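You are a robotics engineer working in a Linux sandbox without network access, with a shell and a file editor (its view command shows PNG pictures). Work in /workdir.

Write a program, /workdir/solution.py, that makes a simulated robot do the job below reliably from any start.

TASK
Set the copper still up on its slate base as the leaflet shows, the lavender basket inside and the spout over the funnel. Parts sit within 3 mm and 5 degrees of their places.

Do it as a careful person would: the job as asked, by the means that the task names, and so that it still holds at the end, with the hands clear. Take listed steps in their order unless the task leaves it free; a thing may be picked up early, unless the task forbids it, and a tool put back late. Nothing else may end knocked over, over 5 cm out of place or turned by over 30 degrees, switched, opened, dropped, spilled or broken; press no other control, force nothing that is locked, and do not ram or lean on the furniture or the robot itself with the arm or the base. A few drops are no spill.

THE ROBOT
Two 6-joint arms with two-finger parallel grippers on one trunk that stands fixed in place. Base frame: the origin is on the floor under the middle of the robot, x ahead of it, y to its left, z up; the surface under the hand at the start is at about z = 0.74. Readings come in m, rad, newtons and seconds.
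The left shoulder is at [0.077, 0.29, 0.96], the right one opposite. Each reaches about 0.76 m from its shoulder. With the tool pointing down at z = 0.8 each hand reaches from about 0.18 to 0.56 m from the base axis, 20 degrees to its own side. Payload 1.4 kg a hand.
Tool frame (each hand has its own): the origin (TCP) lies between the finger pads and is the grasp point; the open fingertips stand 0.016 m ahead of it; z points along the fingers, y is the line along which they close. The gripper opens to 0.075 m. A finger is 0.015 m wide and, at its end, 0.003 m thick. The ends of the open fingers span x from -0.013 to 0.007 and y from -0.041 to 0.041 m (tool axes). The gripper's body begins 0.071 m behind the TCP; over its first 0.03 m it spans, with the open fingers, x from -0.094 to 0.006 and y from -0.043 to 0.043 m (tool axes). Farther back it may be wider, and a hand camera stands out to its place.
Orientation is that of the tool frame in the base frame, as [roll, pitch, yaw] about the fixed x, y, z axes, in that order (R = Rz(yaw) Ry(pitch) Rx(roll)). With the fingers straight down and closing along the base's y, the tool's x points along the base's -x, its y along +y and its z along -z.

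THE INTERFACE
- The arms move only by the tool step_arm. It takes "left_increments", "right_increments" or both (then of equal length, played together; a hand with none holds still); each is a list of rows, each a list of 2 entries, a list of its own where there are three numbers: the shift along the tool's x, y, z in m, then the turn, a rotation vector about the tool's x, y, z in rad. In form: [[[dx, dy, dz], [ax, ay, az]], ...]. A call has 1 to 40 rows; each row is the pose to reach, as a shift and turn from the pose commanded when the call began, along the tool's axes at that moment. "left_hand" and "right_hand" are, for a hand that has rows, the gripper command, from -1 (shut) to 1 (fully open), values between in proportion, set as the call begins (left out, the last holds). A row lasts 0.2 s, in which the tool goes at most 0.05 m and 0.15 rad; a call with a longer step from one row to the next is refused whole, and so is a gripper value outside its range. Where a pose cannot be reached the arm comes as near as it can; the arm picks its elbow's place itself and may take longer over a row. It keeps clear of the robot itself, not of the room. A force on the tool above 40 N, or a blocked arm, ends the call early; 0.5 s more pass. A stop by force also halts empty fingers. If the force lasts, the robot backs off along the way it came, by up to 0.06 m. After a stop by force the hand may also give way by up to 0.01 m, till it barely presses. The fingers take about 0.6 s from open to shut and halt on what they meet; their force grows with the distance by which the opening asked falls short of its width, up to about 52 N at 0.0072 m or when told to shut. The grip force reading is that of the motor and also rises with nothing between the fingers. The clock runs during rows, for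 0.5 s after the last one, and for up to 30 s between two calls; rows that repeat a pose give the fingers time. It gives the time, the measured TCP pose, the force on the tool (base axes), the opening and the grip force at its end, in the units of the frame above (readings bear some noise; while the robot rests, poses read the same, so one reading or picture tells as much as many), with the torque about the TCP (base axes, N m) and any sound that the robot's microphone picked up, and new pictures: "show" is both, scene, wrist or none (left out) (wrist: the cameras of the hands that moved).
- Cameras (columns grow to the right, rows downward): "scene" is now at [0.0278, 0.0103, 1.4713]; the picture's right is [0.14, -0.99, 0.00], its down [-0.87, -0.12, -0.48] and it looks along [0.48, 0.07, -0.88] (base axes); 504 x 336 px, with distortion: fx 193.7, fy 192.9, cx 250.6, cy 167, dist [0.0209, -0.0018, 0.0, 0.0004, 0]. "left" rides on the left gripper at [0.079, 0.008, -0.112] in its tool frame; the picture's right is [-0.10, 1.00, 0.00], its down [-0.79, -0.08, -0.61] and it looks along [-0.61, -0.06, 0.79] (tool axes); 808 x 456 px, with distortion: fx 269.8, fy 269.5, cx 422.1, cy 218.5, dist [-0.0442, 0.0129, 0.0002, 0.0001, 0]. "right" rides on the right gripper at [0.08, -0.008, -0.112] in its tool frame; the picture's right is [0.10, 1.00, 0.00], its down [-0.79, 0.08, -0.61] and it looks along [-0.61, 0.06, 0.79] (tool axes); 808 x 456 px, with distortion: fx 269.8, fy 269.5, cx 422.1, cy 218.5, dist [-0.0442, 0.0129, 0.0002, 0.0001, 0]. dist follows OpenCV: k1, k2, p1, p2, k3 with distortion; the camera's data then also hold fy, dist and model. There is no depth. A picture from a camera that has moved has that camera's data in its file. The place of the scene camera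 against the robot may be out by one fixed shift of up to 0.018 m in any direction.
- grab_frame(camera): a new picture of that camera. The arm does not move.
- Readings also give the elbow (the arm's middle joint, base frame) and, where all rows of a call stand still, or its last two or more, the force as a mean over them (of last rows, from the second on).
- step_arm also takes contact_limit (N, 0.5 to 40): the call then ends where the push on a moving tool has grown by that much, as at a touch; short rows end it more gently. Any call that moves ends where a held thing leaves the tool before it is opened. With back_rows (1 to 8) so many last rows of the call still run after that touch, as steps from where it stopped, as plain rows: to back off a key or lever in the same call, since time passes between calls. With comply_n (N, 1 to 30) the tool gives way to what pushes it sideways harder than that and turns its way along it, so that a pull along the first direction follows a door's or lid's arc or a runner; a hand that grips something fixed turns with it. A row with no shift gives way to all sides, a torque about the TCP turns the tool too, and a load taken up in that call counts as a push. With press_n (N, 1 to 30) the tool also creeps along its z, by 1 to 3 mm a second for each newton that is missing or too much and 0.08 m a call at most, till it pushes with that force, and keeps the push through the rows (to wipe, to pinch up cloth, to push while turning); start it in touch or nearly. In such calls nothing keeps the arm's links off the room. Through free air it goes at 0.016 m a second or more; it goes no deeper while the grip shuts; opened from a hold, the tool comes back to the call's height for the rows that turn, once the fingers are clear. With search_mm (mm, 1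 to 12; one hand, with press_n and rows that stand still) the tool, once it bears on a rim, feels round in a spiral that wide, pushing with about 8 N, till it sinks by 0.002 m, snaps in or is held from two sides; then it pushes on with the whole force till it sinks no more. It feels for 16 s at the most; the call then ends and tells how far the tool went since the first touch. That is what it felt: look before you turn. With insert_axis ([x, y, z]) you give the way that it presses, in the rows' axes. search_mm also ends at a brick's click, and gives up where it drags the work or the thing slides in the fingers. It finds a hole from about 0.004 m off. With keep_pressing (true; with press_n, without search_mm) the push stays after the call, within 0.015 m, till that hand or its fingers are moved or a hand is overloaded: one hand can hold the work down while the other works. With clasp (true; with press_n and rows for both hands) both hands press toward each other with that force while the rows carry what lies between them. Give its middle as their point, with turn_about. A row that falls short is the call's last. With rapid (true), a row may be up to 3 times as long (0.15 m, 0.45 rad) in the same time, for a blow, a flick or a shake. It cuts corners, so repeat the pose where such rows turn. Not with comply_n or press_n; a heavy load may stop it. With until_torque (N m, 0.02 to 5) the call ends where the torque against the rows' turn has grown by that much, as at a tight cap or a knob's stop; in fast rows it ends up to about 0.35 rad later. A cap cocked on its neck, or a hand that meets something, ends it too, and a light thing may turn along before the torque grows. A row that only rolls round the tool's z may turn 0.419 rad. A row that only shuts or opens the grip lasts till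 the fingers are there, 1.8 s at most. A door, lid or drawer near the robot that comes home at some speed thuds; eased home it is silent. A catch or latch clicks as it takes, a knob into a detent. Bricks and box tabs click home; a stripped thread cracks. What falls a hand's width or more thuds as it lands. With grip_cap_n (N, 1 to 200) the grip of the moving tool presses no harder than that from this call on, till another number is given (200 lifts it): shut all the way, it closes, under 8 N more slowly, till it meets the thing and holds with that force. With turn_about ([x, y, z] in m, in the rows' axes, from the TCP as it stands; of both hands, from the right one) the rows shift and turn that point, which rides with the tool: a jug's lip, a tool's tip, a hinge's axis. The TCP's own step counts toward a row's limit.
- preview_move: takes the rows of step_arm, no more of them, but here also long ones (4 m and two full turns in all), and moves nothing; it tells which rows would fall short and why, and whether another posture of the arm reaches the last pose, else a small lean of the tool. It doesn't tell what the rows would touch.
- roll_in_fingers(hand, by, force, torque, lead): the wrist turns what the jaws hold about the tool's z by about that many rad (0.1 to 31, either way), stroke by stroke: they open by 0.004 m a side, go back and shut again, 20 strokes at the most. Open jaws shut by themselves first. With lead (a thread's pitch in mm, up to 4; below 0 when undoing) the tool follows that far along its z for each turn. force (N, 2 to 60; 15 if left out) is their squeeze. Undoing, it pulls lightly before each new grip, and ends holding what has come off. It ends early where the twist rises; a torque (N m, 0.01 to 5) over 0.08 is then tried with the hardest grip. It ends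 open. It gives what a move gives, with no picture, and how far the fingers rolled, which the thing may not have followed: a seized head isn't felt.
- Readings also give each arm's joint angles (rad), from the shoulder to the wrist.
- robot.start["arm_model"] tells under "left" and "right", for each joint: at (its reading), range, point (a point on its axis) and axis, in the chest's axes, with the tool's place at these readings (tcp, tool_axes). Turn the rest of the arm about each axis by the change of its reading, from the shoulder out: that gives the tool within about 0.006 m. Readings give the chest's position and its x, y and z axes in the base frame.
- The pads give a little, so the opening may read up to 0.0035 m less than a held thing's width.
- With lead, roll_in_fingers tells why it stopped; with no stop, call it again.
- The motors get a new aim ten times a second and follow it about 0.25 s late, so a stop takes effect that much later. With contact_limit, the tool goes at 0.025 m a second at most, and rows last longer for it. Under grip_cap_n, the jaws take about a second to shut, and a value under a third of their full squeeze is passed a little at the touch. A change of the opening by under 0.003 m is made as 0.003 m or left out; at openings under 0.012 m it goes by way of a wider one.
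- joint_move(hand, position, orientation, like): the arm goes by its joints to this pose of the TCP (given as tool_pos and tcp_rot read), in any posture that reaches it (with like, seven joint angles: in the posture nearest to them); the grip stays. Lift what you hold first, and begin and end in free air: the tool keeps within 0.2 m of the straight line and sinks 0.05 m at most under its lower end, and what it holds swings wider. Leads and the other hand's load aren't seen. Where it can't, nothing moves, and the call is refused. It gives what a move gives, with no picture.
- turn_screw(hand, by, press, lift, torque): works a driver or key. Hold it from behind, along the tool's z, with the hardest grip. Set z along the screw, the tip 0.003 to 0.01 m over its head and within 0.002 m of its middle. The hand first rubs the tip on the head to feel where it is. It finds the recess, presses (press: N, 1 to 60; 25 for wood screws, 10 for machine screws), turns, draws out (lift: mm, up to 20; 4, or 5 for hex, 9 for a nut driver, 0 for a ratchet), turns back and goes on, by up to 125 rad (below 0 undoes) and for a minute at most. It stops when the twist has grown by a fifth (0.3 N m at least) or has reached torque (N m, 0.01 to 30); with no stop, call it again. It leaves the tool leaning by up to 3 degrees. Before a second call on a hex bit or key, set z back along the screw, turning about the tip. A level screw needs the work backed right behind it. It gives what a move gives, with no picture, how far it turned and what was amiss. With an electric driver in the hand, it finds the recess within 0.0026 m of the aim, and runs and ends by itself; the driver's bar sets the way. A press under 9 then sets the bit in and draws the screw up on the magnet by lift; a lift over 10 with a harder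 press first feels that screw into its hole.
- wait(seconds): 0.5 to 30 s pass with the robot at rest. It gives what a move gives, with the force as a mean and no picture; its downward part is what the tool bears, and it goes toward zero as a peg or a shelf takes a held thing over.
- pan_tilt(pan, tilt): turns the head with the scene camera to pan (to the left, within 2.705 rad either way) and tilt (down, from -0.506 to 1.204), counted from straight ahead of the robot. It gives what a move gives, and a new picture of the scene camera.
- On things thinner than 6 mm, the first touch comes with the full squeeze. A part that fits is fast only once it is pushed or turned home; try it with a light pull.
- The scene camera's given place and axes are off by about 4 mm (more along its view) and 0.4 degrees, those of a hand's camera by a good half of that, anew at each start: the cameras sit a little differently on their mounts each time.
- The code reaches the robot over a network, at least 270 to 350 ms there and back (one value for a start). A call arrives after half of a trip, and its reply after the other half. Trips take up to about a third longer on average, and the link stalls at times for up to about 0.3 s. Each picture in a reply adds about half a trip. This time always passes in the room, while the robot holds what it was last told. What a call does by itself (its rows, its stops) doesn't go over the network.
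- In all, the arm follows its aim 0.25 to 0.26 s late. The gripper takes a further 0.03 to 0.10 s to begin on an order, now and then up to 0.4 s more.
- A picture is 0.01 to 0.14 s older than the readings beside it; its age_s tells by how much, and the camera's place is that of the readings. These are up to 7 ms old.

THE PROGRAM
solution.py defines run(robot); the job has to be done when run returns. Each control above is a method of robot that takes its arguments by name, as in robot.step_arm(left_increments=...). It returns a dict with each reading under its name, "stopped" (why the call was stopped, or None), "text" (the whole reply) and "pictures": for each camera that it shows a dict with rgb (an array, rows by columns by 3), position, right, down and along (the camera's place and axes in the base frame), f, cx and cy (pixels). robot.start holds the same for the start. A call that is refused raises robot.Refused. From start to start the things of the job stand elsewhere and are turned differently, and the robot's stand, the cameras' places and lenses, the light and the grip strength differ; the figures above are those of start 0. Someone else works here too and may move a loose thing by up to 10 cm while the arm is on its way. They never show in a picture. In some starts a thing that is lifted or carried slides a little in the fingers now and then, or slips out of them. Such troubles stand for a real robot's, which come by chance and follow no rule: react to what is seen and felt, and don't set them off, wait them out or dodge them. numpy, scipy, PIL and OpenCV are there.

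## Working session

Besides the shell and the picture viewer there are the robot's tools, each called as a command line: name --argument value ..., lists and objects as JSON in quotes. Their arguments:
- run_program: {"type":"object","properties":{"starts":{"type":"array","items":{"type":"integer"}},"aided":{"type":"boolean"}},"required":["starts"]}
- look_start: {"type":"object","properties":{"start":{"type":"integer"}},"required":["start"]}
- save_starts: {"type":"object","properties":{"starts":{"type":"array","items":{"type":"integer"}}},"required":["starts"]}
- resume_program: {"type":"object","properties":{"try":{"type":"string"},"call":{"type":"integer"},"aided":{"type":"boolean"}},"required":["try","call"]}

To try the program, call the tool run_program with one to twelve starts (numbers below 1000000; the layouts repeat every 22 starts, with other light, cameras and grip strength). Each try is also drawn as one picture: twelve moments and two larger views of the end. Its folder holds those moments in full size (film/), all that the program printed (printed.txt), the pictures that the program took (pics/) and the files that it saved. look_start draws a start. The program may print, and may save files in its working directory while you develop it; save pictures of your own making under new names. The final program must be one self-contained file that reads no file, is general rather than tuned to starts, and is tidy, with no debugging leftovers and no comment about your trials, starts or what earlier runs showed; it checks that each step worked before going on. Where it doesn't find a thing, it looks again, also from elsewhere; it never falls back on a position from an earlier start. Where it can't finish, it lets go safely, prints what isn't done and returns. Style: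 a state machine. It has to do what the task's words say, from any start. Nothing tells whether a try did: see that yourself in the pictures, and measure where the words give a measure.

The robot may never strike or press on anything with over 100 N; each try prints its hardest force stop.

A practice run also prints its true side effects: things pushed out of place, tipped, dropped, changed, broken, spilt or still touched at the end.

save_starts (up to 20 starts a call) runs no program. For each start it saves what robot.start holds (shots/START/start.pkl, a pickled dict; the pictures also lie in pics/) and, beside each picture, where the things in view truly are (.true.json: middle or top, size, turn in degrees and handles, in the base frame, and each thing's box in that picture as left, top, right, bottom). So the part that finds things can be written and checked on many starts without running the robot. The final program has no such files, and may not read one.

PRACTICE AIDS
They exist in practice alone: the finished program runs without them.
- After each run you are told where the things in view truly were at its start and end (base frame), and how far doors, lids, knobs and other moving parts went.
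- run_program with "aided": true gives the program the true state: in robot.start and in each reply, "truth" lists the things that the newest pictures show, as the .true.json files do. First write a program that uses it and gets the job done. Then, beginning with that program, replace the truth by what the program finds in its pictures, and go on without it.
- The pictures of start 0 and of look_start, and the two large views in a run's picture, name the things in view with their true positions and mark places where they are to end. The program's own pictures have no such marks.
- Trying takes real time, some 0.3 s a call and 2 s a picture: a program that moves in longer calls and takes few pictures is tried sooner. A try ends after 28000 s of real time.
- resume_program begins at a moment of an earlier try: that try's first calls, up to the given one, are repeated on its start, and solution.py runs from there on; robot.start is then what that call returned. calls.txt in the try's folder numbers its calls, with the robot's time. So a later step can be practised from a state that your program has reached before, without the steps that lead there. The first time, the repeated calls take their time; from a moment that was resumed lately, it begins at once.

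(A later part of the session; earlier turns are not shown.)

```bash
cd /workdir && cat runs/009_start9/log.txt | cut -c1-190
```

```text
SURVEY burner #0 t=0 real 0 
   #1 l rows 11 lag(mrad) [-1 -1 -5 14  1  3] F [1 1 1] gap 75.0
   #2 r rows 6 lag(mrad) [-5  2 -2  3  0 -7] F [0 0 2] gap 75.0
   #3 l rows 6 lag(mrad) [-4  2 -1 -2 -1  1] F [-1  1  0] gap 75.0
   #4 l rows 8 lag(mrad) [  6  10 -11   8  -1   3] F [-2  0  0] gap 75.0
   #5 l rows 9 lag(mrad) [  6   0 -10   5   0   5] F [0 1 0] gap 75.0
   #6 l rows 8 lag(mrad) [ 3  5 -8  8 -1  8] F [-2  1 -1] gap 75.0
   #7 l rows 18 lag(mrad) [-1 -5  6 -9 -5  2] F [ 0 -1  0] gap 75.0
   #8 l rows 19 lag(mrad) [ 2  3 -1  1 -3 -2] F [ 0 -2  0] gap 75.0
   #9 l rows 17 lag(mrad) [ 4 -2 -3  2  4  2] F [ 1 -1  1] gap 75.0
   #10 l rows 22 lag(mrad) [ 1 -4 13 -8  1 -4] F [-2 -1 -1] gap 75.0
   #11 l rows 9 lag(mrad) [  6 -10   6   2   2   9] F [2 1 1] gap 75.0
   #12 r rows 4 lag(mrad) [ 2  4  2 -2  0  0] F [0 0 1] gap 75.0
   #13 r rows 5 lag(mrad) [ 5 -1  8 -7 -3  5] F [ 0 -1  0] gap 75.0
   #14 r rows 7 lag(mrad) [-1  4 -4  6  0 -2] F [4 0 1] gap 75.0
   #15 r rows 7 lag(mrad) [ 1 -2 -1  4  2 -1] F [-4 -3 -3] gap 75.0
   #16 r rows 8 lag(mrad) [ 1  7  0  0  4 -1] F [-4 -2 -1] gap 75.0
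   #17 r rows 24 lag(mrad) [  0  -5   4 -10  -3  -1] F [1 1 0] gap 75.0
   #18 r rows 13 lag(mrad) [ 1 -1  6 -4  2  6] F [-3  0  0] gap 75.0
   #19 r rows 16 lag(mrad) [  0   6 -12   5  -2   3] F [-3  0  0] gap 75.0
   #20 r rows 10 lag(mrad) [-2 -6  5 -2 -2  2] F [2 0 1] gap 75.0
TAKE_STOCK burner #20 t=68 real 82 
PLAN burner #20 t=68 real 86 
APPROACH burner #20 t=68 real 87 left seat cost 2.1 lean 0/0
   #21 l rows 25 lag(mrad) [  0   6 -10   9  -1   6] F [0 1 0] gap 68.0
   OBS #21 burne 0.86/77 d0.2 play [ 1.4  0.1  0.3  0.  -0.2  0.2] load 0.00 missing [] 0.4s
   #22 l rows 6 lag(mrad) [-3  9 -4  1 -1 -2] F [0 1 0] gap 68.0
      miss [0.5 0.7 1.9] 0.4deg
   OBS #22 burne 0.92/105 d0.0 play [ 0.8  0.   0.2 -0.1 -0.2 -0.3] load 0.00 missing [] 0.3s
GRASP burner #22 t=102 real 109 
   #23 l rows 5 lag(mrad) [-3  6  0 -1  0  3] F [0 1 0] gap 68.0
      miss [ 0.4 -0.2 -0. ] 0.3deg
   #24 l rows 1 lag(mrad) [-1  4  0  1  2  2] F [1 0 0] gap 48.4
LIFT burner #24 t=107 real 113 
   #25 l rows 4 lag(mrad) [ 0 -9 -5  7  2  3] F [-1  1 -2] gap 48.4
      miss [-3.   0.8 -5. ] 0.7deg
CARRY burner #25 t=108 real 115 
   #26 l rows 11 lag(mrad) [-3  5 -8 -1 -5  0] F [-1  1  0] gap 48.4
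   OBS #26 burne 0.98/99 d0.9 play [ 0.3  0.3 -0.2 -0.3 -0.5 -0.6] load 0.07 missing [] 0.5s
LOWER burner #26 t=112 real 120 
   #27 l rows 3 lag(mrad) [-2  2 -5  1 -1  3] F [0 0 0] gap 48.4
      miss [ 1.3 -0.5  0.2] 0.3deg
   #28 l rows 2 lag(mrad) [-2 -2 -5  0  0  3] F [-6  4  0] gap 48.4
      miss [-0.9  0.7 -2.1] 0.3deg
   #29 l rows 2 lag(mrad) [ 0 -6 -3  2  1  5] F [ 0  0 -1] gap 48.4
      miss [ 0.1 -0.5 -1.2] 0.1deg
   #30 l rows 2 lag(mrad) [  1 -10  -2   4   3   8] F [ 1 -1 -1] gap 48.4
      miss [ 0.1 -0.3 -1.1] 0.1deg
   #31 l rows 2 lag(mrad) [  0 -13   1  -2  -1   0] F [ 0 -1 -1] gap 48.4
      miss [-0.9  0.1 -0.9] 0.5deg
   #32 l rows 4 lag(mrad) [  0   6   2 -10  -1  -6] F [0 0 0] gap 48.4
      miss [ 1.9 -1.2  8.3] 0.7deg
   #33 l rows 2 lag(mrad) [ 2 15 -7 -7  5  2] F [-2  1  2] gap 48.4
      miss [-0.6  0.7  2.2] 0.5deg
RELEASE burner #33 t=122 real 134 
   #34 l rows 1 lag(mrad) [-1  3 -4  3  0  0] F [-1  2  1] gap 48.4
   #35 l rows 1 lag(mrad) [-1  2 -5  4  0  0] F [1 0 0] gap 67.3
   #36 l rows 10 lag(mrad) [  1 -10   1   3  -1   1] F [0 0 0] gap 67.3
      miss [-0.2 -0.4 -4.4] 0.4deg
   OBS #36 base 0.97/404 d1.1|burne 0.91/78 d1.4|baske 0.90/97 d1.1|pipe 1.00/99 d1.1|block 0.95/96 d1.0 play [-0.2  0.2 -0.2  0.  -0.2  0.2] load -0.00 missing [] 0.6s
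CHECK burner #36 t=127 real 139 
   SITS [ 0.4 -0.6  2.2] tilt 0.3 yaw 75.1
PLAN wide stand #36 t=127 real 139 
APPROACH wide stand #36 t=127 real 140 left seat cost 0.8 lean 10/10
   #37 l rows 11 lag(mrad) [  9   2 -11  10   7  11] F [ 1  1 -2] gap 22.4
   OBS #37 wide  0.92/413 d0.1 play [ 0.1  0.3  0.4 -0.1 -0.3 -0.2] load 0.00 missing [] 0.3s
   #38 l rows 6 lag(mrad) [ 0 12 -8  2  9  3] F [-1  0  1] gap 22.4
      miss [-1.3  1.3  1.5] 0.6deg
   OBS #38 wide  0.93/512 d0.2 play [ 0.7  0.   0.3 -0.  -0.5 -0.6] load 0.00 missing [] 0.4s
GRASP wide stand #38 t=134 real 146 
   #39 l rows 6 lag(mrad) [-4  5 -2  0  1 -7] F [0 1 1] gap 22.4
      miss [ 1.4 -0.1 -0.6] 0.5deg
   #40 l rows 2 lag(mrad) [ 1 -1 -3  7  2  2] F [1 0 0] gap 22.4
      miss [-0.3 -1.3 -2. ] 0.3deg
   #41 l rows 2 lag(mrad) [ 3 -4 -4  6  3  7] F [ 3  1 -2] gap 22.4
      miss [-1.3 -0.5 -0.8] 0.4deg
   #42 l rows 1 lag(mrad) [ 3 -1 -4  8  2  6] F [2 0 0] gap 4.8
LIFT wide stand #42 t=140 real 151 
   #43 l rows 4 lag(mrad) [  2  -9 -13   0   2   7] F [ 0 -1 -2] gap 4.8
      miss [-7.8 -1.4 -4.7] 1.4deg
CARRY wide stand #43 t=142 real 153 
   #44 l rows 18 lag(mrad) [ 0 -7  0 -7 -5  4] F [-1  1  0] gap 4.8
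   OBS #44 wide  0.83/550 d4.5 play [ 0.6  0.1  0.1  0.1 -0.1 -0. ] load 0.11 missing [] 0.6s
LOWER wide stand #44 t=147 real 160 
   #45 l rows 3 lag(mrad) [ 5 -8 -1 -3 -4  4] F [0 0 1] gap 4.8
      miss [-0.3 -1.6 -0.7] 0.3deg
   #46 l rows 2 lag(mrad) [ 6 -8 -9 -1 -2  3] F [ 0 -1 -1] gap 4.8
      miss [-1.8  0.9 -1.7] 0.3deg
   #47 l rows 2 lag(mrad) [  2 -10  -9  -3  -4   4] F [-7  4 -1] gap 4.8
      miss [-0.4  1.8 -1.2] 0.4deg
   #48 l rows 2 lag(mrad) [  1  -9 -10   1  -5   5] F [ 1 -1 -1] gap 4.8
      miss [ 0.8 -0.2  0.2] 0.3deg
   #49 l rows 2 lag(mrad) [ 1 -9 -9 -1 -7  5] F [ 0  1 -2] gap 4.8
      miss [-0.2 -0.3  0.5] 0.1deg
   #50 l rows 4 lag(mrad) [ 0  1 -5 -9 -5  6] F [ 1  0 -1] gap 4.8
      miss [1.1 0.5 4.7] 0.3deg
   #51 l rows 2 lag(mrad) [  0   1   4 -20  -4   7] F [-2  1  0] gap 4.8
      miss [ 0.7 -0.2  2.4] 0.1deg
   #52 l rows 2 lag(mrad) [  0   2  13 -31  -2   7] F [ 0 -1  3] gap 4.8
      miss [ 0.7 -0.1  2.3] 0.1deg
RELEASE wide stand #52 t=158 real 173 
   #53 l rows 1 lag(mrad) [ 1  3 -4  2 -2  1] F [-2  0  1] gap 4.8
   #54 l rows 1 lag(mrad) [ 0  3 -4  2 -2  0] F [1 1 0] gap 21.7
   #55 l rows 10 lag(mrad) [ 2 -4 -6  2  3  3] F [ 1  0 -1] gap 21.7
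      miss [-1.2  0.5 -2.9] 0.5deg
   OBS #55 wide  0.84/387 d0.6 play [-0.7  0.1  0.2  0.1  0.2  0.5] load 0.00 missing [] 0.4s
CHECK wide stand #55 t=164 real 178 
   SITS [ 1.  -0.8  0.5] tilt 0.0 yaw 87.0
PLAN boiler #55 t=164 real 178 
APPROACH boiler #55 t=164 real 179 left seat cost 1.7 lean 20/20
   #56 l rows 17 lag(mrad) [ 3  5 -7  1  1 -2] F [-3 -2 -1] gap 74.5
   OBS #56 boile 0.96/170 d0.0 play [-0.7  0.1  0.1  0.2  0.8  0.1] load 0.00 missing [] 0.3s
   #57 l rows 6 lag(mrad) [ 3  8  0 -7 -2  0] F [-1  0  1] gap 74.5
      miss [-0.3 -1.8  3.6] 0.3deg
   OBS #57 boile 0.97/217 d0.1 play [-0.9  0.2  0.1 -0.3  0.4 -0.1] load 0.00 missing [] 0.3s
GRASP boiler #57 t=172 real 185 
   #58 l rows 6 lag(mrad) [ 1 10 -6 -4 -3 -2] F [-3  1  1] gap 74.5
      miss [-1.2  0.5 -0.6] 0.1deg
   #59 l rows 2 lag(mrad) [ 0  9 -5 -8 -3 -3] F [-2 -2  2] gap 74.5
      miss [-1.   0.2 -0.6] 0.3deg
   #60 l rows 2 lag(mrad) [  0   6  -1 -13  -1   1] F [0 0 2] gap 74.5
      miss [-0.2  0.2 -0.3] 0.3deg
   #61 l rows 1 lag(mrad) [ 1 14 -1 -5 -2  0] F [2 1 3] gap 57.4
LIFT boiler #61 t=178 real 190 
   #62 l rows 4 lag(mrad) [ -1 -20 -25  -2  -4  -1] F [ 0  0 -5] gap 57.4
      miss [-14.7  -2.6 -22. ] 3.1deg
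CARRY boiler #62 t=180 real 192 
   #63 l rows 21 lag(mrad) [  0  -9 -13  -9  -1   2] F [ 1  1 -2] gap 57.4
   OBS #63 boile 0.97/207 d1.5 play [ 1.   0.1  0.1  0.  -0.5 -0. ] load 0.11 missing [] 0.7s
LOWER boiler #63 t=185 real 198 
   #64 l rows 2 lag(mrad) [ -1 -13 -12 -11   1   1] F [ 5 -2 -2] gap 57.4
      miss [-0.3  1.3 -1.7] 0.3deg
   #65 l rows 2 lag(mrad) [  0 -18  -9 -19   3   2] F [-2  0 -4] gap 57.4
      miss [-1.7  1.  -1.5] 0.5deg
   #66 l rows 2 lag(mrad) [  0 -22  -9 -14   3   1] F [ 2 -1 -2] gap 57.4
      miss [ 1.2 -0.3 -1.3] 0.1deg
   #67 l rows 2 lag(mrad) [  1 -23 -11  -7   4   4] F [ 3 -2 -2] gap 57.4
      miss [ 0.9 -0.8 -0.8] 0.2deg
   #68 l rows 2 lag(mrad) [  0 -19 -13 -14   2  -1] F [ 0  0 -4] gap 57.4
      miss [-2.1  1.2  0.5] 0.4deg
   #69 l rows 4 lag(mrad) [ -2  -7  -7 -24  -1  -4] F [-1  1 -2] gap 57.4
      miss [ 0.9 -0.   6.8] 0.5deg
   #70 l rows 2 lag(mrad) [  0   2 -13 -18   3   1] F [-1  1  0] gap 57.4
      miss [ 0.8 -0.7  2.2] 0.6deg
RELEASE boiler #70 t=196 real 209 
   #71 l rows 1 lag(mrad) [-1  1 -1  0  0  0] F [ 4 -3  0] gap 57.4
   #72 l rows 1 lag(mrad) [-2 -1  2 -3  0 -1] F [0 0 0] gap 75.0
   #73 l rows 10 lag(mrad) [ 2 -3 -9  6  2  4] F [0 0 0] gap 75.0
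      miss [-0.7 -0.4 -3.7] 0.4deg
   OBS #73 boile 0.93/169 d0.8 play [-0.4 -0.4 -0.1  0.3 -0.5 -0.1] load -0.00 missing [] 0.7s
CHECK boiler #73 t=201 real 216 
   SITS [1.9 0.3 0.9] tilt 0.1 yaw 45.3
END real 216
```

```bash
cd /workdir && ls && wc -l src/*
```

```text
__pycache__
build.py
dev
mk
pics
py
runs
shots
solution.py
src
start0
tmp
    91 src/00_head.py
   110 src/10_kinematics.py
   153 src/20_mesh.py
    69 src/30_shapes.py
   373 src/40_vision.py
   305 src/50_find.py
   174 src/60_room.py
   281 src/65_plan.py
   122 src/70_motion.py
   411 src/80_job.py
  2089 total
```

```bash
cd /workdir && cat src/70_motion.py src/80_job.py
```

```text
# ---------------------------------------------------------------- moving an arm

class Trouble(Exception):
    """A step did not go as planned."""


class Arm:
    """Drives one arm by true tool poses, and makes up for the lag of its soft joints."""

    LONGEST_STEP, WIDEST_TURN, MOST_ROWS = 0.04, 0.12, 40
    MOST_LAG = 0.07

    def __init__(self, robot, room, hand):
        self.robot, self.room, self.world, self.hand = robot, room, room.world, hand
        self.calibration = self.world.arms[hand]
        self.command = tool_pose(robot.start, hand)
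        self.read(robot.start)

    def read(self, reply):
        self.q = solve_joints(self.hand, tool_pose(reply, self.hand))[0]
        self.gap = reply[self.hand + "_finger_gap"]
        self.picture = reply["pictures"].get(self.hand)
        self.refresh()

    def refresh(self):
        self.tool = self.calibration.frames(self.q, self.calibration.play)[-1]
        self.world.tools[self.hand] = self.tool
        self.room.set_arm(self.hand, self.tool, self.gap, self.load())

    def held(self):
        return next((thing for thing in self.world.things.values() if thing.holder == self.hand), None)

    def load(self):
        thing = self.held()
        if thing is None:
            return None
        return np.column_stack([apply(thing.pose, thing.mesh.spheres[:, :3]), thing.mesh.spheres[:, 3]])

    def view(self):
        return View(self.calibration, self.picture, self.gap)

    def send(self, poses, picture=False, gap=None):
        """Plays commanded poses, one to a row."""
        options = {} if gap is None else {self.hand + "_hand": float(np.clip(2 * gap / FULL_GAP - 1, -1, 1))}
        for first in range(0, len(poses), self.MOST_ROWS):
            part = poses[first:first + self.MOST_ROWS]
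            rows = [[M[:3, 3].tolist(), turn_vector(M[:3, :3]).tolist()] for M in inverse(self.command) @ part]
            if picture and first + len(part) == len(poses):
                options["show"] = "wrist"
            try:
                reply = self.robot.step_arm(**{self.hand + "_increments": rows}, **options)
            except self.robot.Refused as refusal:
                raise Trouble(f"a move was refused: {refusal}") from None
            self.read(reply)
            self.command = tool_pose(reply, self.hand) if reply["stopped"] else part[-1]
            if reply["stopped"]:
                raise Trouble(f"the {self.hand} arm was stopped: {reply['stopped']}")

    def play(self, joints, steps, rest, **options):
        """Goes through commanded joint angles, at most a step's length in each row, and rests there."""
        joints = np.vstack([solve_joints(self.hand, self.command)[0], joints])
        fine = np.arange(4 * len(joints) - 3) / 4
        joints, steps = interpolate(fine, np.arange(len(joints)), joints), np.repeat(steps * np.ones(len(joints) - 1), 4)
        poses = forward(self.hand, joints)
        moves = inverse(poses[:-1]) @ poses[1:]
        rows = np.maximum(np.linalg.norm(moves[:, :3, 3], axis=1) / steps,
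                          np.linalg.norm(turn_vector(moves[:, :3, :3]), axis=1) / self.WIDEST_TURN)
        clock = np.r_[0, np.cumsum(rows + 1e-9)]
        ticks = np.r_[np.linspace(0, clock[-1], int(clock[-1]) + 2)[1:], [clock[-1]] * rest]
        self.send(forward(self.hand, interpolate(ticks, clock, joints)), **options)

    def follow(self, tools, steps, keep=1.0, rest=1, **options):
        """Goes through true tool poses. The present lag behind the command is added, by the end only a share of it."""
        lag = np.clip(solve_joints(self.hand, self.command)[0] - self.q, -self.MOST_LAG, self.MOST_LAG)
        share = np.linspace(1, keep, len(tools) + 1)[1:, None]
        self.play([self.calibration.joints_for(M) for M in tools] + share * lag, steps, rest, **options)

    def line(self, goal, step=10 * MM, start=None, **options):
        """Goes straight to a tool pose; by way of a start, if one is given."""
        first = self.tool if start is None else start
        way, swing = goal[:3, 3] - first[:3, 3], turn_vector(goal[:3, :3] @ first[:3, :3].T)
        shares = np.linspace(0, 1, int(np.linalg.norm(way) / 0.01) + 2)[start is None:]
        self.follow([pose(turn(s * swing) @ first[:3, :3], first[:3, 3] + s * way) for s in shares], step, **options)

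    def miss(self, goal, point=np.zeros(3)):
        """How far a point of the tool frame is from where it would be at a pose."""
        return apply(self.tool, point) - apply(goal, point)

    def home_in(self, goal, tolerance, point=np.zeros(3), tries=4):
        for _ in range(tries):
            swing = np.linalg.norm(turn_vector(goal[:3, :3] @ self.tool[:3, :3].T))
            if max(np.linalg.norm(self.miss(goal, point)), 0.05 * swing) < tolerance:
                break
            self.line(goal)

    def travel(self, goal, gap=None, skip=(), picture=False):
        """Goes to a tool pose on a path that is clear of all known things."""
        path = self.room.path(self.hand, self.tool, goal, max(self.gap, gap or 0), self.load(), skip)
        if path is None:
            raise Trouble(f"the {self.hand} arm finds no free way")
        tools, clearance = path
        steps = np.clip(0.9 * ndimage.minimum_filter1d(clearance, 3), 12 * MM, self.LONGEST_STEP)
        self.follow(tools[1:], steps[1:], keep=0.0 if self.held() is None else 0.5, rest=2, gap=gap, picture=picture)

    def swing(self, goal, picture=False):
        """Goes by the joints to a pose of the readings, high above the table."""
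        self.play([solve_joints(self.hand, goal)[0]], self.LONGEST_STEP, 2, picture=picture)

    def grip(self, gap):
        self.send(self.command[None], gap=gap)

    def relax(self):
        """Takes the command back to where the arm is, so that it presses on nothing."""
        self.play([self.q], self.LONGEST_STEP, 0)

    def park(self):
        if np.linalg.norm(self.miss(PARK[self.hand])) > 0.02:
            self.travel(PARK[self.hand])


def interpolate(at, places, rows):
    return np.column_stack([np.interp(at, places, column) for column in np.transpose(rows)])
# ---------------------------------------------------------------- the job

SURVEY = {  # x, y, z of the tool, then yaw, pitch and roll in degrees
    "left": ((0.25, 0.45, 1.0, 10, 0, 5), (0.33, 0.28, 0.94, 15, -15, -5), (0.26, 0.04, 0.96, 35, -10, 30),
             (0.33, 0.08, 0.99, -30, 0, 0), (0.5, 0.07, 0.98, -25, 50, 100), (0.48, 0.22, 0.96, 50, 15, 65),
             (0.47, 0.31, 0.96, -75, -5, 40), (0.47, 0.45, 0.96, 20, 12, 0)),
    "right": ((0.28, -0.32, 1.0, 0, 0, 0), (0.29, -0.24, 0.95, 80, 20, 80), (0.33, -0.18, 0.93, -40, -25, -25),
              (0.26, -0.08, 0.97, 45, -5, 40), (0.47, -0.06, 0.94, 15, 10, 15), (0.46, -0.12, 0.95, 45, 55, -95),
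              (0.44, -0.28, 0.95, 85, -15, -25), (0.53, -0.31, 0.94, -10, 10, -30))}
ANY_WAY, ASIDE = ("seat", "table", "air"), ("table",)


class Job:
    """The state machine. Each state is a method that gives the next one."""

    MOST_SETBACKS = 8
    NEAR_ENOUGH, TRUE_ENOUGH = 2.4 * MM, 3.5 * DEG

    def __init__(self, robot):
        self.world = World()
        self.things = self.world.things
        self.room = Room(self.world)
        self.planner = Planner(self.world, self.room)
        self.arms = {hand: Arm(robot, self.room, hand) for hand in HANDS}
        self.agenda = [(name, ANY_WAY) for name in SEATS]
        self.setbacks = collections.Counter()
        self.missing = {}
        self.move = self.giver = self.floor = None

    def run(self):
        state = self.survey
        while state is not None:
            state = self.enter(state)

    def enter(self, state):
        try:
            return state()
        except Trouble as trouble:
            print(f"{self.name}: {trouble}")
            self.setbacks[self.name] += 1
            return self.recover if self.setbacks[self.name] <= self.MOST_SETBACKS else self.give_up

    @property
    def name(self):
        return self.agenda[0][0] if self.agenda else "the still"

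    @property
    def part(self):
        return self.things[self.name]

    @property
    def arm(self):
        return self.arms[self.move.hand]

    # ------------------------------------------------------------ seeing

    def observe(self, arm):
        """Fits an arm's new picture, and notes the things that are not where they were thought to be."""
        world, view = self.world, arm.view()
        world.age()
        names, before = world.known(), world.snapshot()
        world.fit([view], names, fingers=arm.held() is None, search=True)
        doubtful = [name for name in names if self.things[name].holder in (None, arm.hand) and misfits(world, view, name)]
        if doubtful:
            world.restore(before, [view])
            world.fit([view], [name for name in names if name not in doubtful], fingers=arm.held() is None, search=True)
        for name in doubtful:
            if not refit(world, view, name):
                self.missing[name] = world.in_room(self.things[name])[:3, 3]
        arm.calibration.play = view.play.copy()
        for each in self.arms.values():
            each.refresh()
        return view

    def look_at(self, target, earlier=()):
        """Takes a picture of a place, from another side than the earlier views."""
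        options = []
        for arm in self.arms.values():
            if arm.hand != self.giver:
                with self.room.arms_parked([other(arm.hand)] if self.giver is None else []):
                    tools, costs = self.planner.lookouts(arm.hand, target, arm.gap, arm.load())
                sights = unit((tools @ MOUNT[arm.hand])[:, :3, 3] - target)
                costs = costs + 3 * np.linalg.norm(tools[:, :3, 3] - arm.tool[:3, 3], axis=1) + 3 * (arm.held() is not None)
                for view in earlier:
                    costs += 5 * np.exp(-np.square(angle_between(sights, view.eye - target) / 0.5))
                options += [(costs[k], arm, tools[k]) for k in cheapest(costs, 1)]
        if not options:
            raise Trouble("there is no free view")
        _, arm, tool = min(options, key=lambda option: option[0])
        if other(arm.hand) != self.giver:
            self.arms[other(arm.hand)].park()
        arm.travel(tool, picture=True)
        return self.observe(arm)

    def find(self, name, volume, views, rolls, heights=(TABLE_Z,)):
        poses = itertools.chain(racked(self.world, name), candidates(volume, name, rolls, heights))
        if locate(self.world, views, name, poses):
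            self.missing.pop(name, None)
            return True
        return False

    def seek(self, name):
        """Looks for a thing round its last place, then all over the table."""
        thing, views, last = self.things[name], [], self.missing[name]
        thing.pose = thing.holder = None
        spots = [last[:2]] * 3 + [(x, y) for y in (-0.3, -0.05, 0.2, 0.42) for x in (0.33, 0.52)]
        for count, spot in enumerate(spots, 1):
            views.append(self.look_at(np.r_[spot, TABLE_Z + 0.02], views))
            if count in (2, 3, len(spots)):
                volume = Volume(views, TABLE_AREA if count > 3 else (last[:2] - 0.18, last[:2] + 0.18))
                volume.keep_to_table(self.room.near_edge, self.room.right_edge)
                for known in set(self.world.known()) & set(LARGE) - {"block"}:
                    volume.bar(volume.footprint(MESHES[known], self.world.in_room(self.things[known]), 0))
                if self.find(name, volume, views, likely_rolls(name), (TABLE_Z, TABLE_Z + 16 * MM)):
                    return
        raise Trouble(f"the {name} is nowhere to be seen")

    # ------------------------------------------------------------ places

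    def place(self, name):
        return self.things["base"].pose @ SEATS[name].pose

    def mouth(self, name):
        """The middle of a part's upper opening."""
        return apply(self.things[name].pose, MESHES[name].corners[:, 2].max() * Z)

    def seat_for(self, goal):
        """The part's place, shifted to suit what carries it, and with the goal's turn if that is free."""
        ideal, support = self.place(self.name), SEATS[self.name].support
        R = ideal[:3, :3] @ rot_z(nearest_like_spin(self.name, heading(goal[:3, 0]) - heading(ideal[:3, 0])))
        if support == "base":
            return pose(R, ideal[:3, 3])
        mouth = self.mouth(support)
        if self.name == "pipe":
            far = self.mouth("pot")
            R = rot_z(heading(far - mouth))
            return pose(R, (*((mouth + far) / 2 - 0.07 * R[:, 0])[:2], ideal[2, 3]))
        way = (ideal[:3, 3] - mouth)[:2]
        return pose(R, (*mouth[:2] + way * min(1, 0.6 * MM / (np.linalg.norm(way) + 1e-9)), ideal[2, 3]))

    def sits_right(self, name):
        thing = self.things[name]
        if thing.pose is None or thing.holder is not None or name in self.missing:
            return False
        off = inverse(self.place(name)) @ thing.pose
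        yaw = heading(off[:3, 0])
        angle = max(angle_between(off[:3, 2], Z), abs(wrap(yaw - nearest_like_spin(name, yaw))))
        middle = thing.mesh.centre * (name == "pipe", 0, 1)
        return np.linalg.norm(apply(off, middle) - middle) < self.NEAR_ENOUGH and angle < self.TRUE_ENOUGH

    def headroom(self, M, least):
        """The rise, from a least one on, at which the part at a pose is free of all around it."""
        for rise in least + np.arange(0, 60, 5) * MM:
            points = apply(shift(z=rise) @ M, self.part.mesh.spheres[:, :3])
            if self.room.distances(points, 0, [self.name]).min() > 11 * MM:
                return rise
        return least

    def farthest_back(self, arm, tool, gap):
        """The pose straight back from a grasp that gives the best overview, if the arm can get there."""
        stops = tool @ pose(p=-np.arange(STANDOFF, 0.12, 0.012)[:, None] * Z)
        free = self.room.clearances(arm.hand, stops, gap, [self.name])[:, 1:].min(1) > 8 * MM
        free &= arm.calibration.solve(stops)[1] > 0.06
        return stops[max(np.cumprod(free).sum() - 1, 0)]

    # ------------------------------------------------------------ states

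    def survey(self):
        """Pictures the table from both hands, calibrates the arms and finds everything."""
        views = []
        for arm in self.arms.values():
            arm.swing(PARK[arm.hand])
        for aside in (0.0, 0.03):
            for arm in self.arms.values():
                for x, y, z, *angles in SURVEY[arm.hand]:
                    arm.swing(pose(pointing_down(*np.radians(angles)), (x - aside, y + aside, z + aside)), picture=True)
                    views.append(arm.view())
                arm.swing(PARK[arm.hand])
            if locate_base(self.world, views):
                break
        else:
            print("The slate base is nowhere to be seen.")
            return self.give_up
        fit_afresh(self.world, views)
        volume = Volume(views)
        self.room.near_edge, self.room.right_edge = volume.table_edges()
        volume.keep_to_table(self.room.near_edge, self.room.right_edge)
        volume.bar(volume.footprint(MESHES["base"], self.things["base"].pose))
        for name in LARGE + SMALL:
            if name == SMALL[0]:
                volume.bar(ndimage.binary_dilation(volume.large_things(self.world), iterations=2))
            rolls = likely_rolls(name) if name in SMALL else [0.0]
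            if not self.find(name, volume, views, rolls):
                self.missing[name] = apply(next(candidates(volume, name, rolls)), MESHES[name].centre)
            elif name not in ("block", "pipe"):
                volume.bar(volume.footprint(MESHES[name], self.things[name].pose))
        fit_afresh(self.world, views)
        self.room.set_clutter(volume.clutter(volume.large_things(self.world)))
        for arm in self.arms.values():
            arm.refresh()
        self.floor = volume
        return self.take_stock

    def take_stock(self):
        """Finds what the survey missed, and notes the parts that have to be brought out before the still is built."""
        while self.missing:
            self.seek(next(iter(self.missing)))
            self.room.set_clutter(self.floor.clutter(self.floor.large_things(self.world)))
        self.floor = None
        for name in SEATS:
            self.things[name].pose = levelled(name, self.things[name].pose)
            step = self.planner.time_to_fetch(name)
            if step is not None:
                self.agenda.insert(self.agenda.index((step, ANY_WAY)), (name, ASIDE))
        return self.plan

    def plan(self):
        while self.missing:
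            self.seek(next(iter(self.missing)))
        if not self.agenda:
            return self.finish
        self.part.pose = levelled(self.name, self.part.pose)
        ways = self.agenda[0][1] if self.giver is None else ANY_WAY[:2]
        self.move = self.planner.choose(self.name, self.place(self.name), ways, self.giver)
        if self.move is not None:
            return self.approach
        if ways == ASIDE:
            self.agenda.pop(0)
            return self.plan
        self.look_at(self.part.centre())
        raise Trouble("no grasp is within reach")

    def approach(self):
        """Comes up to the part in two stages, with a picture at each."""
        arm, grasp, planned = self.arm, self.move.grasp, self.part.pose
        if self.giver is None:
            self.arms[other(arm.hand)].park()
        arm.travel(self.farthest_back(arm, planned @ grasp["tool"], grasp["gap"]), grasp["gap"], picture=True)
        for near in (False, True):
            if near:
                arm.line(self.part.pose @ grasp["tool"] @ back(STANDOFF), 18 * MM, keep=0.0, rest=2, picture=True)
            view = self.observe(arm)
            corners = self.part.mesh.corners
            moved = np.linalg.norm(apply(self.part.pose, corners) - apply(planned, corners), axis=1).max()
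            if self.missing or moved > 7 * MM:
                raise Trouble("things are not as they were")
        return self.grasp

    def grasp(self):
        arm, grasp = self.arm, self.move.grasp
        goal = self.part.pose @ grasp["tool"]
        arm.line(goal, start=goal @ back(STANDOFF - 6 * MM))
        arm.home_in(goal, 1.0 * MM, FINGERTIP, 2)
        if np.linalg.norm(arm.miss(goal, FINGERTIP)) > 3.5 * MM:
            raise Trouble("the fingers met something")
        arm.grip(0.0)
        if not self.gripping(grasp["width"]):
            raise Trouble(f"the fingers shut to {arm.gap / MM:.0f} mm")
        M = inverse(arm.tool) @ self.part.pose
        M[1, 3] -= apply(M, grasp["point"])[1]
        self.world.put(self.name, M, np.r_[np.array([1, 0.6, 1]) * MM, np.array([1.5, 2.5, 1.5]) * DEG], arm.hand, grasp["point"])
        self.world.set_load(arm.hand, 0.1, 0.15)
        arm.refresh()
        return self.lift

    def gripping(self, width):
        return max(width - 4.5 * MM, 1.5 * MM) < self.arm.gap < width + 3.5 * MM

    def lift(self):
        """Frees the part: from the other hand, or straight up from where it stood."""
        arm = self.arm
        if self.giver is not None:
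            giver, self.giver = self.arms[self.giver], None
            giver.grip(giver.gap + 18 * MM)
            giver.line(giver.tool @ back(STANDOFF))
            giver.park()
        else:
            arm.line(shift(z=self.headroom(self.world.in_room(self.part), 28 * MM)) @ arm.tool)
        return self.carry

    def carry(self):
        """Brings the part over its goal and looks at both."""
        arm = self.arm
        for _ in range(3):
            if not self.gripping(self.move.grasp["width"]):
                raise Trouble("the part has left the fingers")
            grasp = self.move.grasp.copy()
            grasp["tool"] = inverse(self.part.pose)
            move = self.planner.outlet(arm.hand, self.name, grasp, self.move.goal, self.move.onto)
            if move is None:
                raise Trouble("the part can't be set down as it is held")
            self.move = move
            rise = {"seat": self.headroom(move.goal, SEATS[self.name].depth + 12 * MM), "table": 22 * MM, "air": 0}[move.onto]
            arm.travel(shift(z=rise) @ move.goal @ grasp["tool"], picture=True)
            self.observe(arm)
            if self.missing:
                raise Trouble("things are not as they were")
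            slid = self.part.pose @ grasp["tool"]
            if np.linalg.norm(turn_vector(slid[:3, :3])) < 6 * DEG:
                break
        return self.offer if self.move.onto == "air" else self.lower

    def offer(self):
        """Holds the part still for the other hand."""
        self.giver = self.move.hand
        self.world.put(self.name, self.world.in_room(self.part), np.repeat([1.5 * MM, 1 * DEG], 3), about=self.move.grasp["point"])
        self.arm.refresh()
        return self.plan

    def lower(self):
        """Lets the part straight down till it rests."""
        arm, onto_seat = self.arm, self.move.onto == "seat"
        goal = self.seat_for(self.move.goal) if onto_seat else self.move.goal
        tool, foot = goal @ inverse(self.part.pose), self.part.pose[:3, 3]
        start = shift(z=max(arm.miss(tool, foot)[2], 0)) @ tool
        entry = shift(z=(SEATS[self.name].depth if onto_seat else 0) + 5 * MM) @ tool
        arm.line(entry, start=start)
        arm.home_in(entry, (0.6 if onto_seat else 2) * MM, foot)
        arm.line(shift(z=-1.5 * MM) @ tool, 6 * MM)
        for _ in range(2):
            if arm.miss(tool, foot)[2] > 0.7 * MM:
                arm.line(shift(z=-1.5 * MM) @ tool)
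        height = arm.miss(tool, foot)[2]
        if onto_seat and height > 3 * MM:
            raise Trouble(f"it stays {height / MM:.0f} mm above its seat")
        return self.release

    def release(self):
        arm, gap = self.arm, self.move.grasp["gap"]
        arm.relax()
        M = self.world.in_room(self.part)
        arm.grip(gap)
        self.world.set_load(arm.hand, 0.0, 1e-3)
        self.world.put(self.name, M, np.repeat([1.2 * MM, 1.5 * DEG], 3), about=self.part.mesh.centre)
        if self.move.onto == "table":
            self.world.put(self.name, M, np.repeat([3 * MM, 8 * DEG], 3), about=self.part.mesh.centre)
        arm.refresh()
        arm.line(self.farthest_back(arm, arm.tool, gap), 14 * MM, keep=0.0, rest=2, picture=True)
        self.observe(arm)
        return self.check

    def check(self):
        if self.move.onto == "seat" and not self.sits_right(self.name):
            raise Trouble("it does not sit in its place")
        if self.move.onto == "seat" or self.agenda[0][1] == ASIDE:
            self.agenda.pop(0)
        elif self.name not in self.missing:
            self.setbacks[self.name] += 1
        return self.plan

    def recover(self):
        """Gets the hands free and the picture of things right again after a setback."""
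        if self.things["base"].pose is None:
            return self.survey if self.setbacks[self.name] < 2 else self.give_up
        if self.floor is not None:
            return self.take_stock
        arm = self.arm if self.move is not None else None
        if arm is not None and arm.held() is not None:
            if self.gripping(self.move.grasp["width"]):
                arm.relax()
                arm.line(shift(z=self.headroom(self.world.in_room(self.part), 0)) @ arm.tool)
                self.missing.pop(self.name, None)
                while self.missing:
                    self.seek(next(iter(self.missing)))
                return self.carry
            self.missing[self.name] = self.world.in_room(self.part)[:3, 3]
            self.part.pose = self.part.holder = None
            self.world.set_load(arm.hand, 0.0, 1e-3)
        if arm is not None and arm.hand != self.giver:
            arm.relax()
            arm.grip(self.move.grasp["gap"])
            if self.room.clearances(arm.hand, arm.tool[None], arm.gap).min() < 12 * MM:
                arm.line(arm.tool @ back(STANDOFF), rest=2, picture=True)
                self.observe(arm)
        return self.plan

    def finish(self):
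        for arm in self.arms.values():
            arm.park()
        wrong = [name for name in SEATS if not self.sits_right(name)]
        print("Not in place: " + ", ".join(wrong) if wrong else "The still is set up.")

    def give_up(self):
        print("Not done: " + ", ".join(name for name, ways in self.agenda if ways == ANY_WAY))


def misfits(world, view, name):
    share, count = world.support([view], name)
    return count >= 30 and share < 0.45


def refit(world, view, name):
    """Fits a thing again that may have shifted a little, and tells whether that found it."""
    thing, before, play = world.things[name], world.snapshot(), view.play.copy()
    for slack in (1, 2.5):
        world.put(name, thing.pose, slack * np.repeat([2.5 * MM, 5 * DEG], 3), thing.holder, thing.mesh.centre)
        world.fit([view], [name], search=True)
        if world.support([view], name)[0] > 0.65:
            return True
        world.restore(before, [view], [play])
    return False


def nearest_like_spin(name, yaw):
    """Of the turns about its axis that leave a part the same, the nearest to a yaw."""
    period = np.pi / 2 if "stand" in name else 2 * np.pi
    return yaw if name in ROUND else period * np.round(yaw / period)


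def run(robot):
    Job(robot).run()
```

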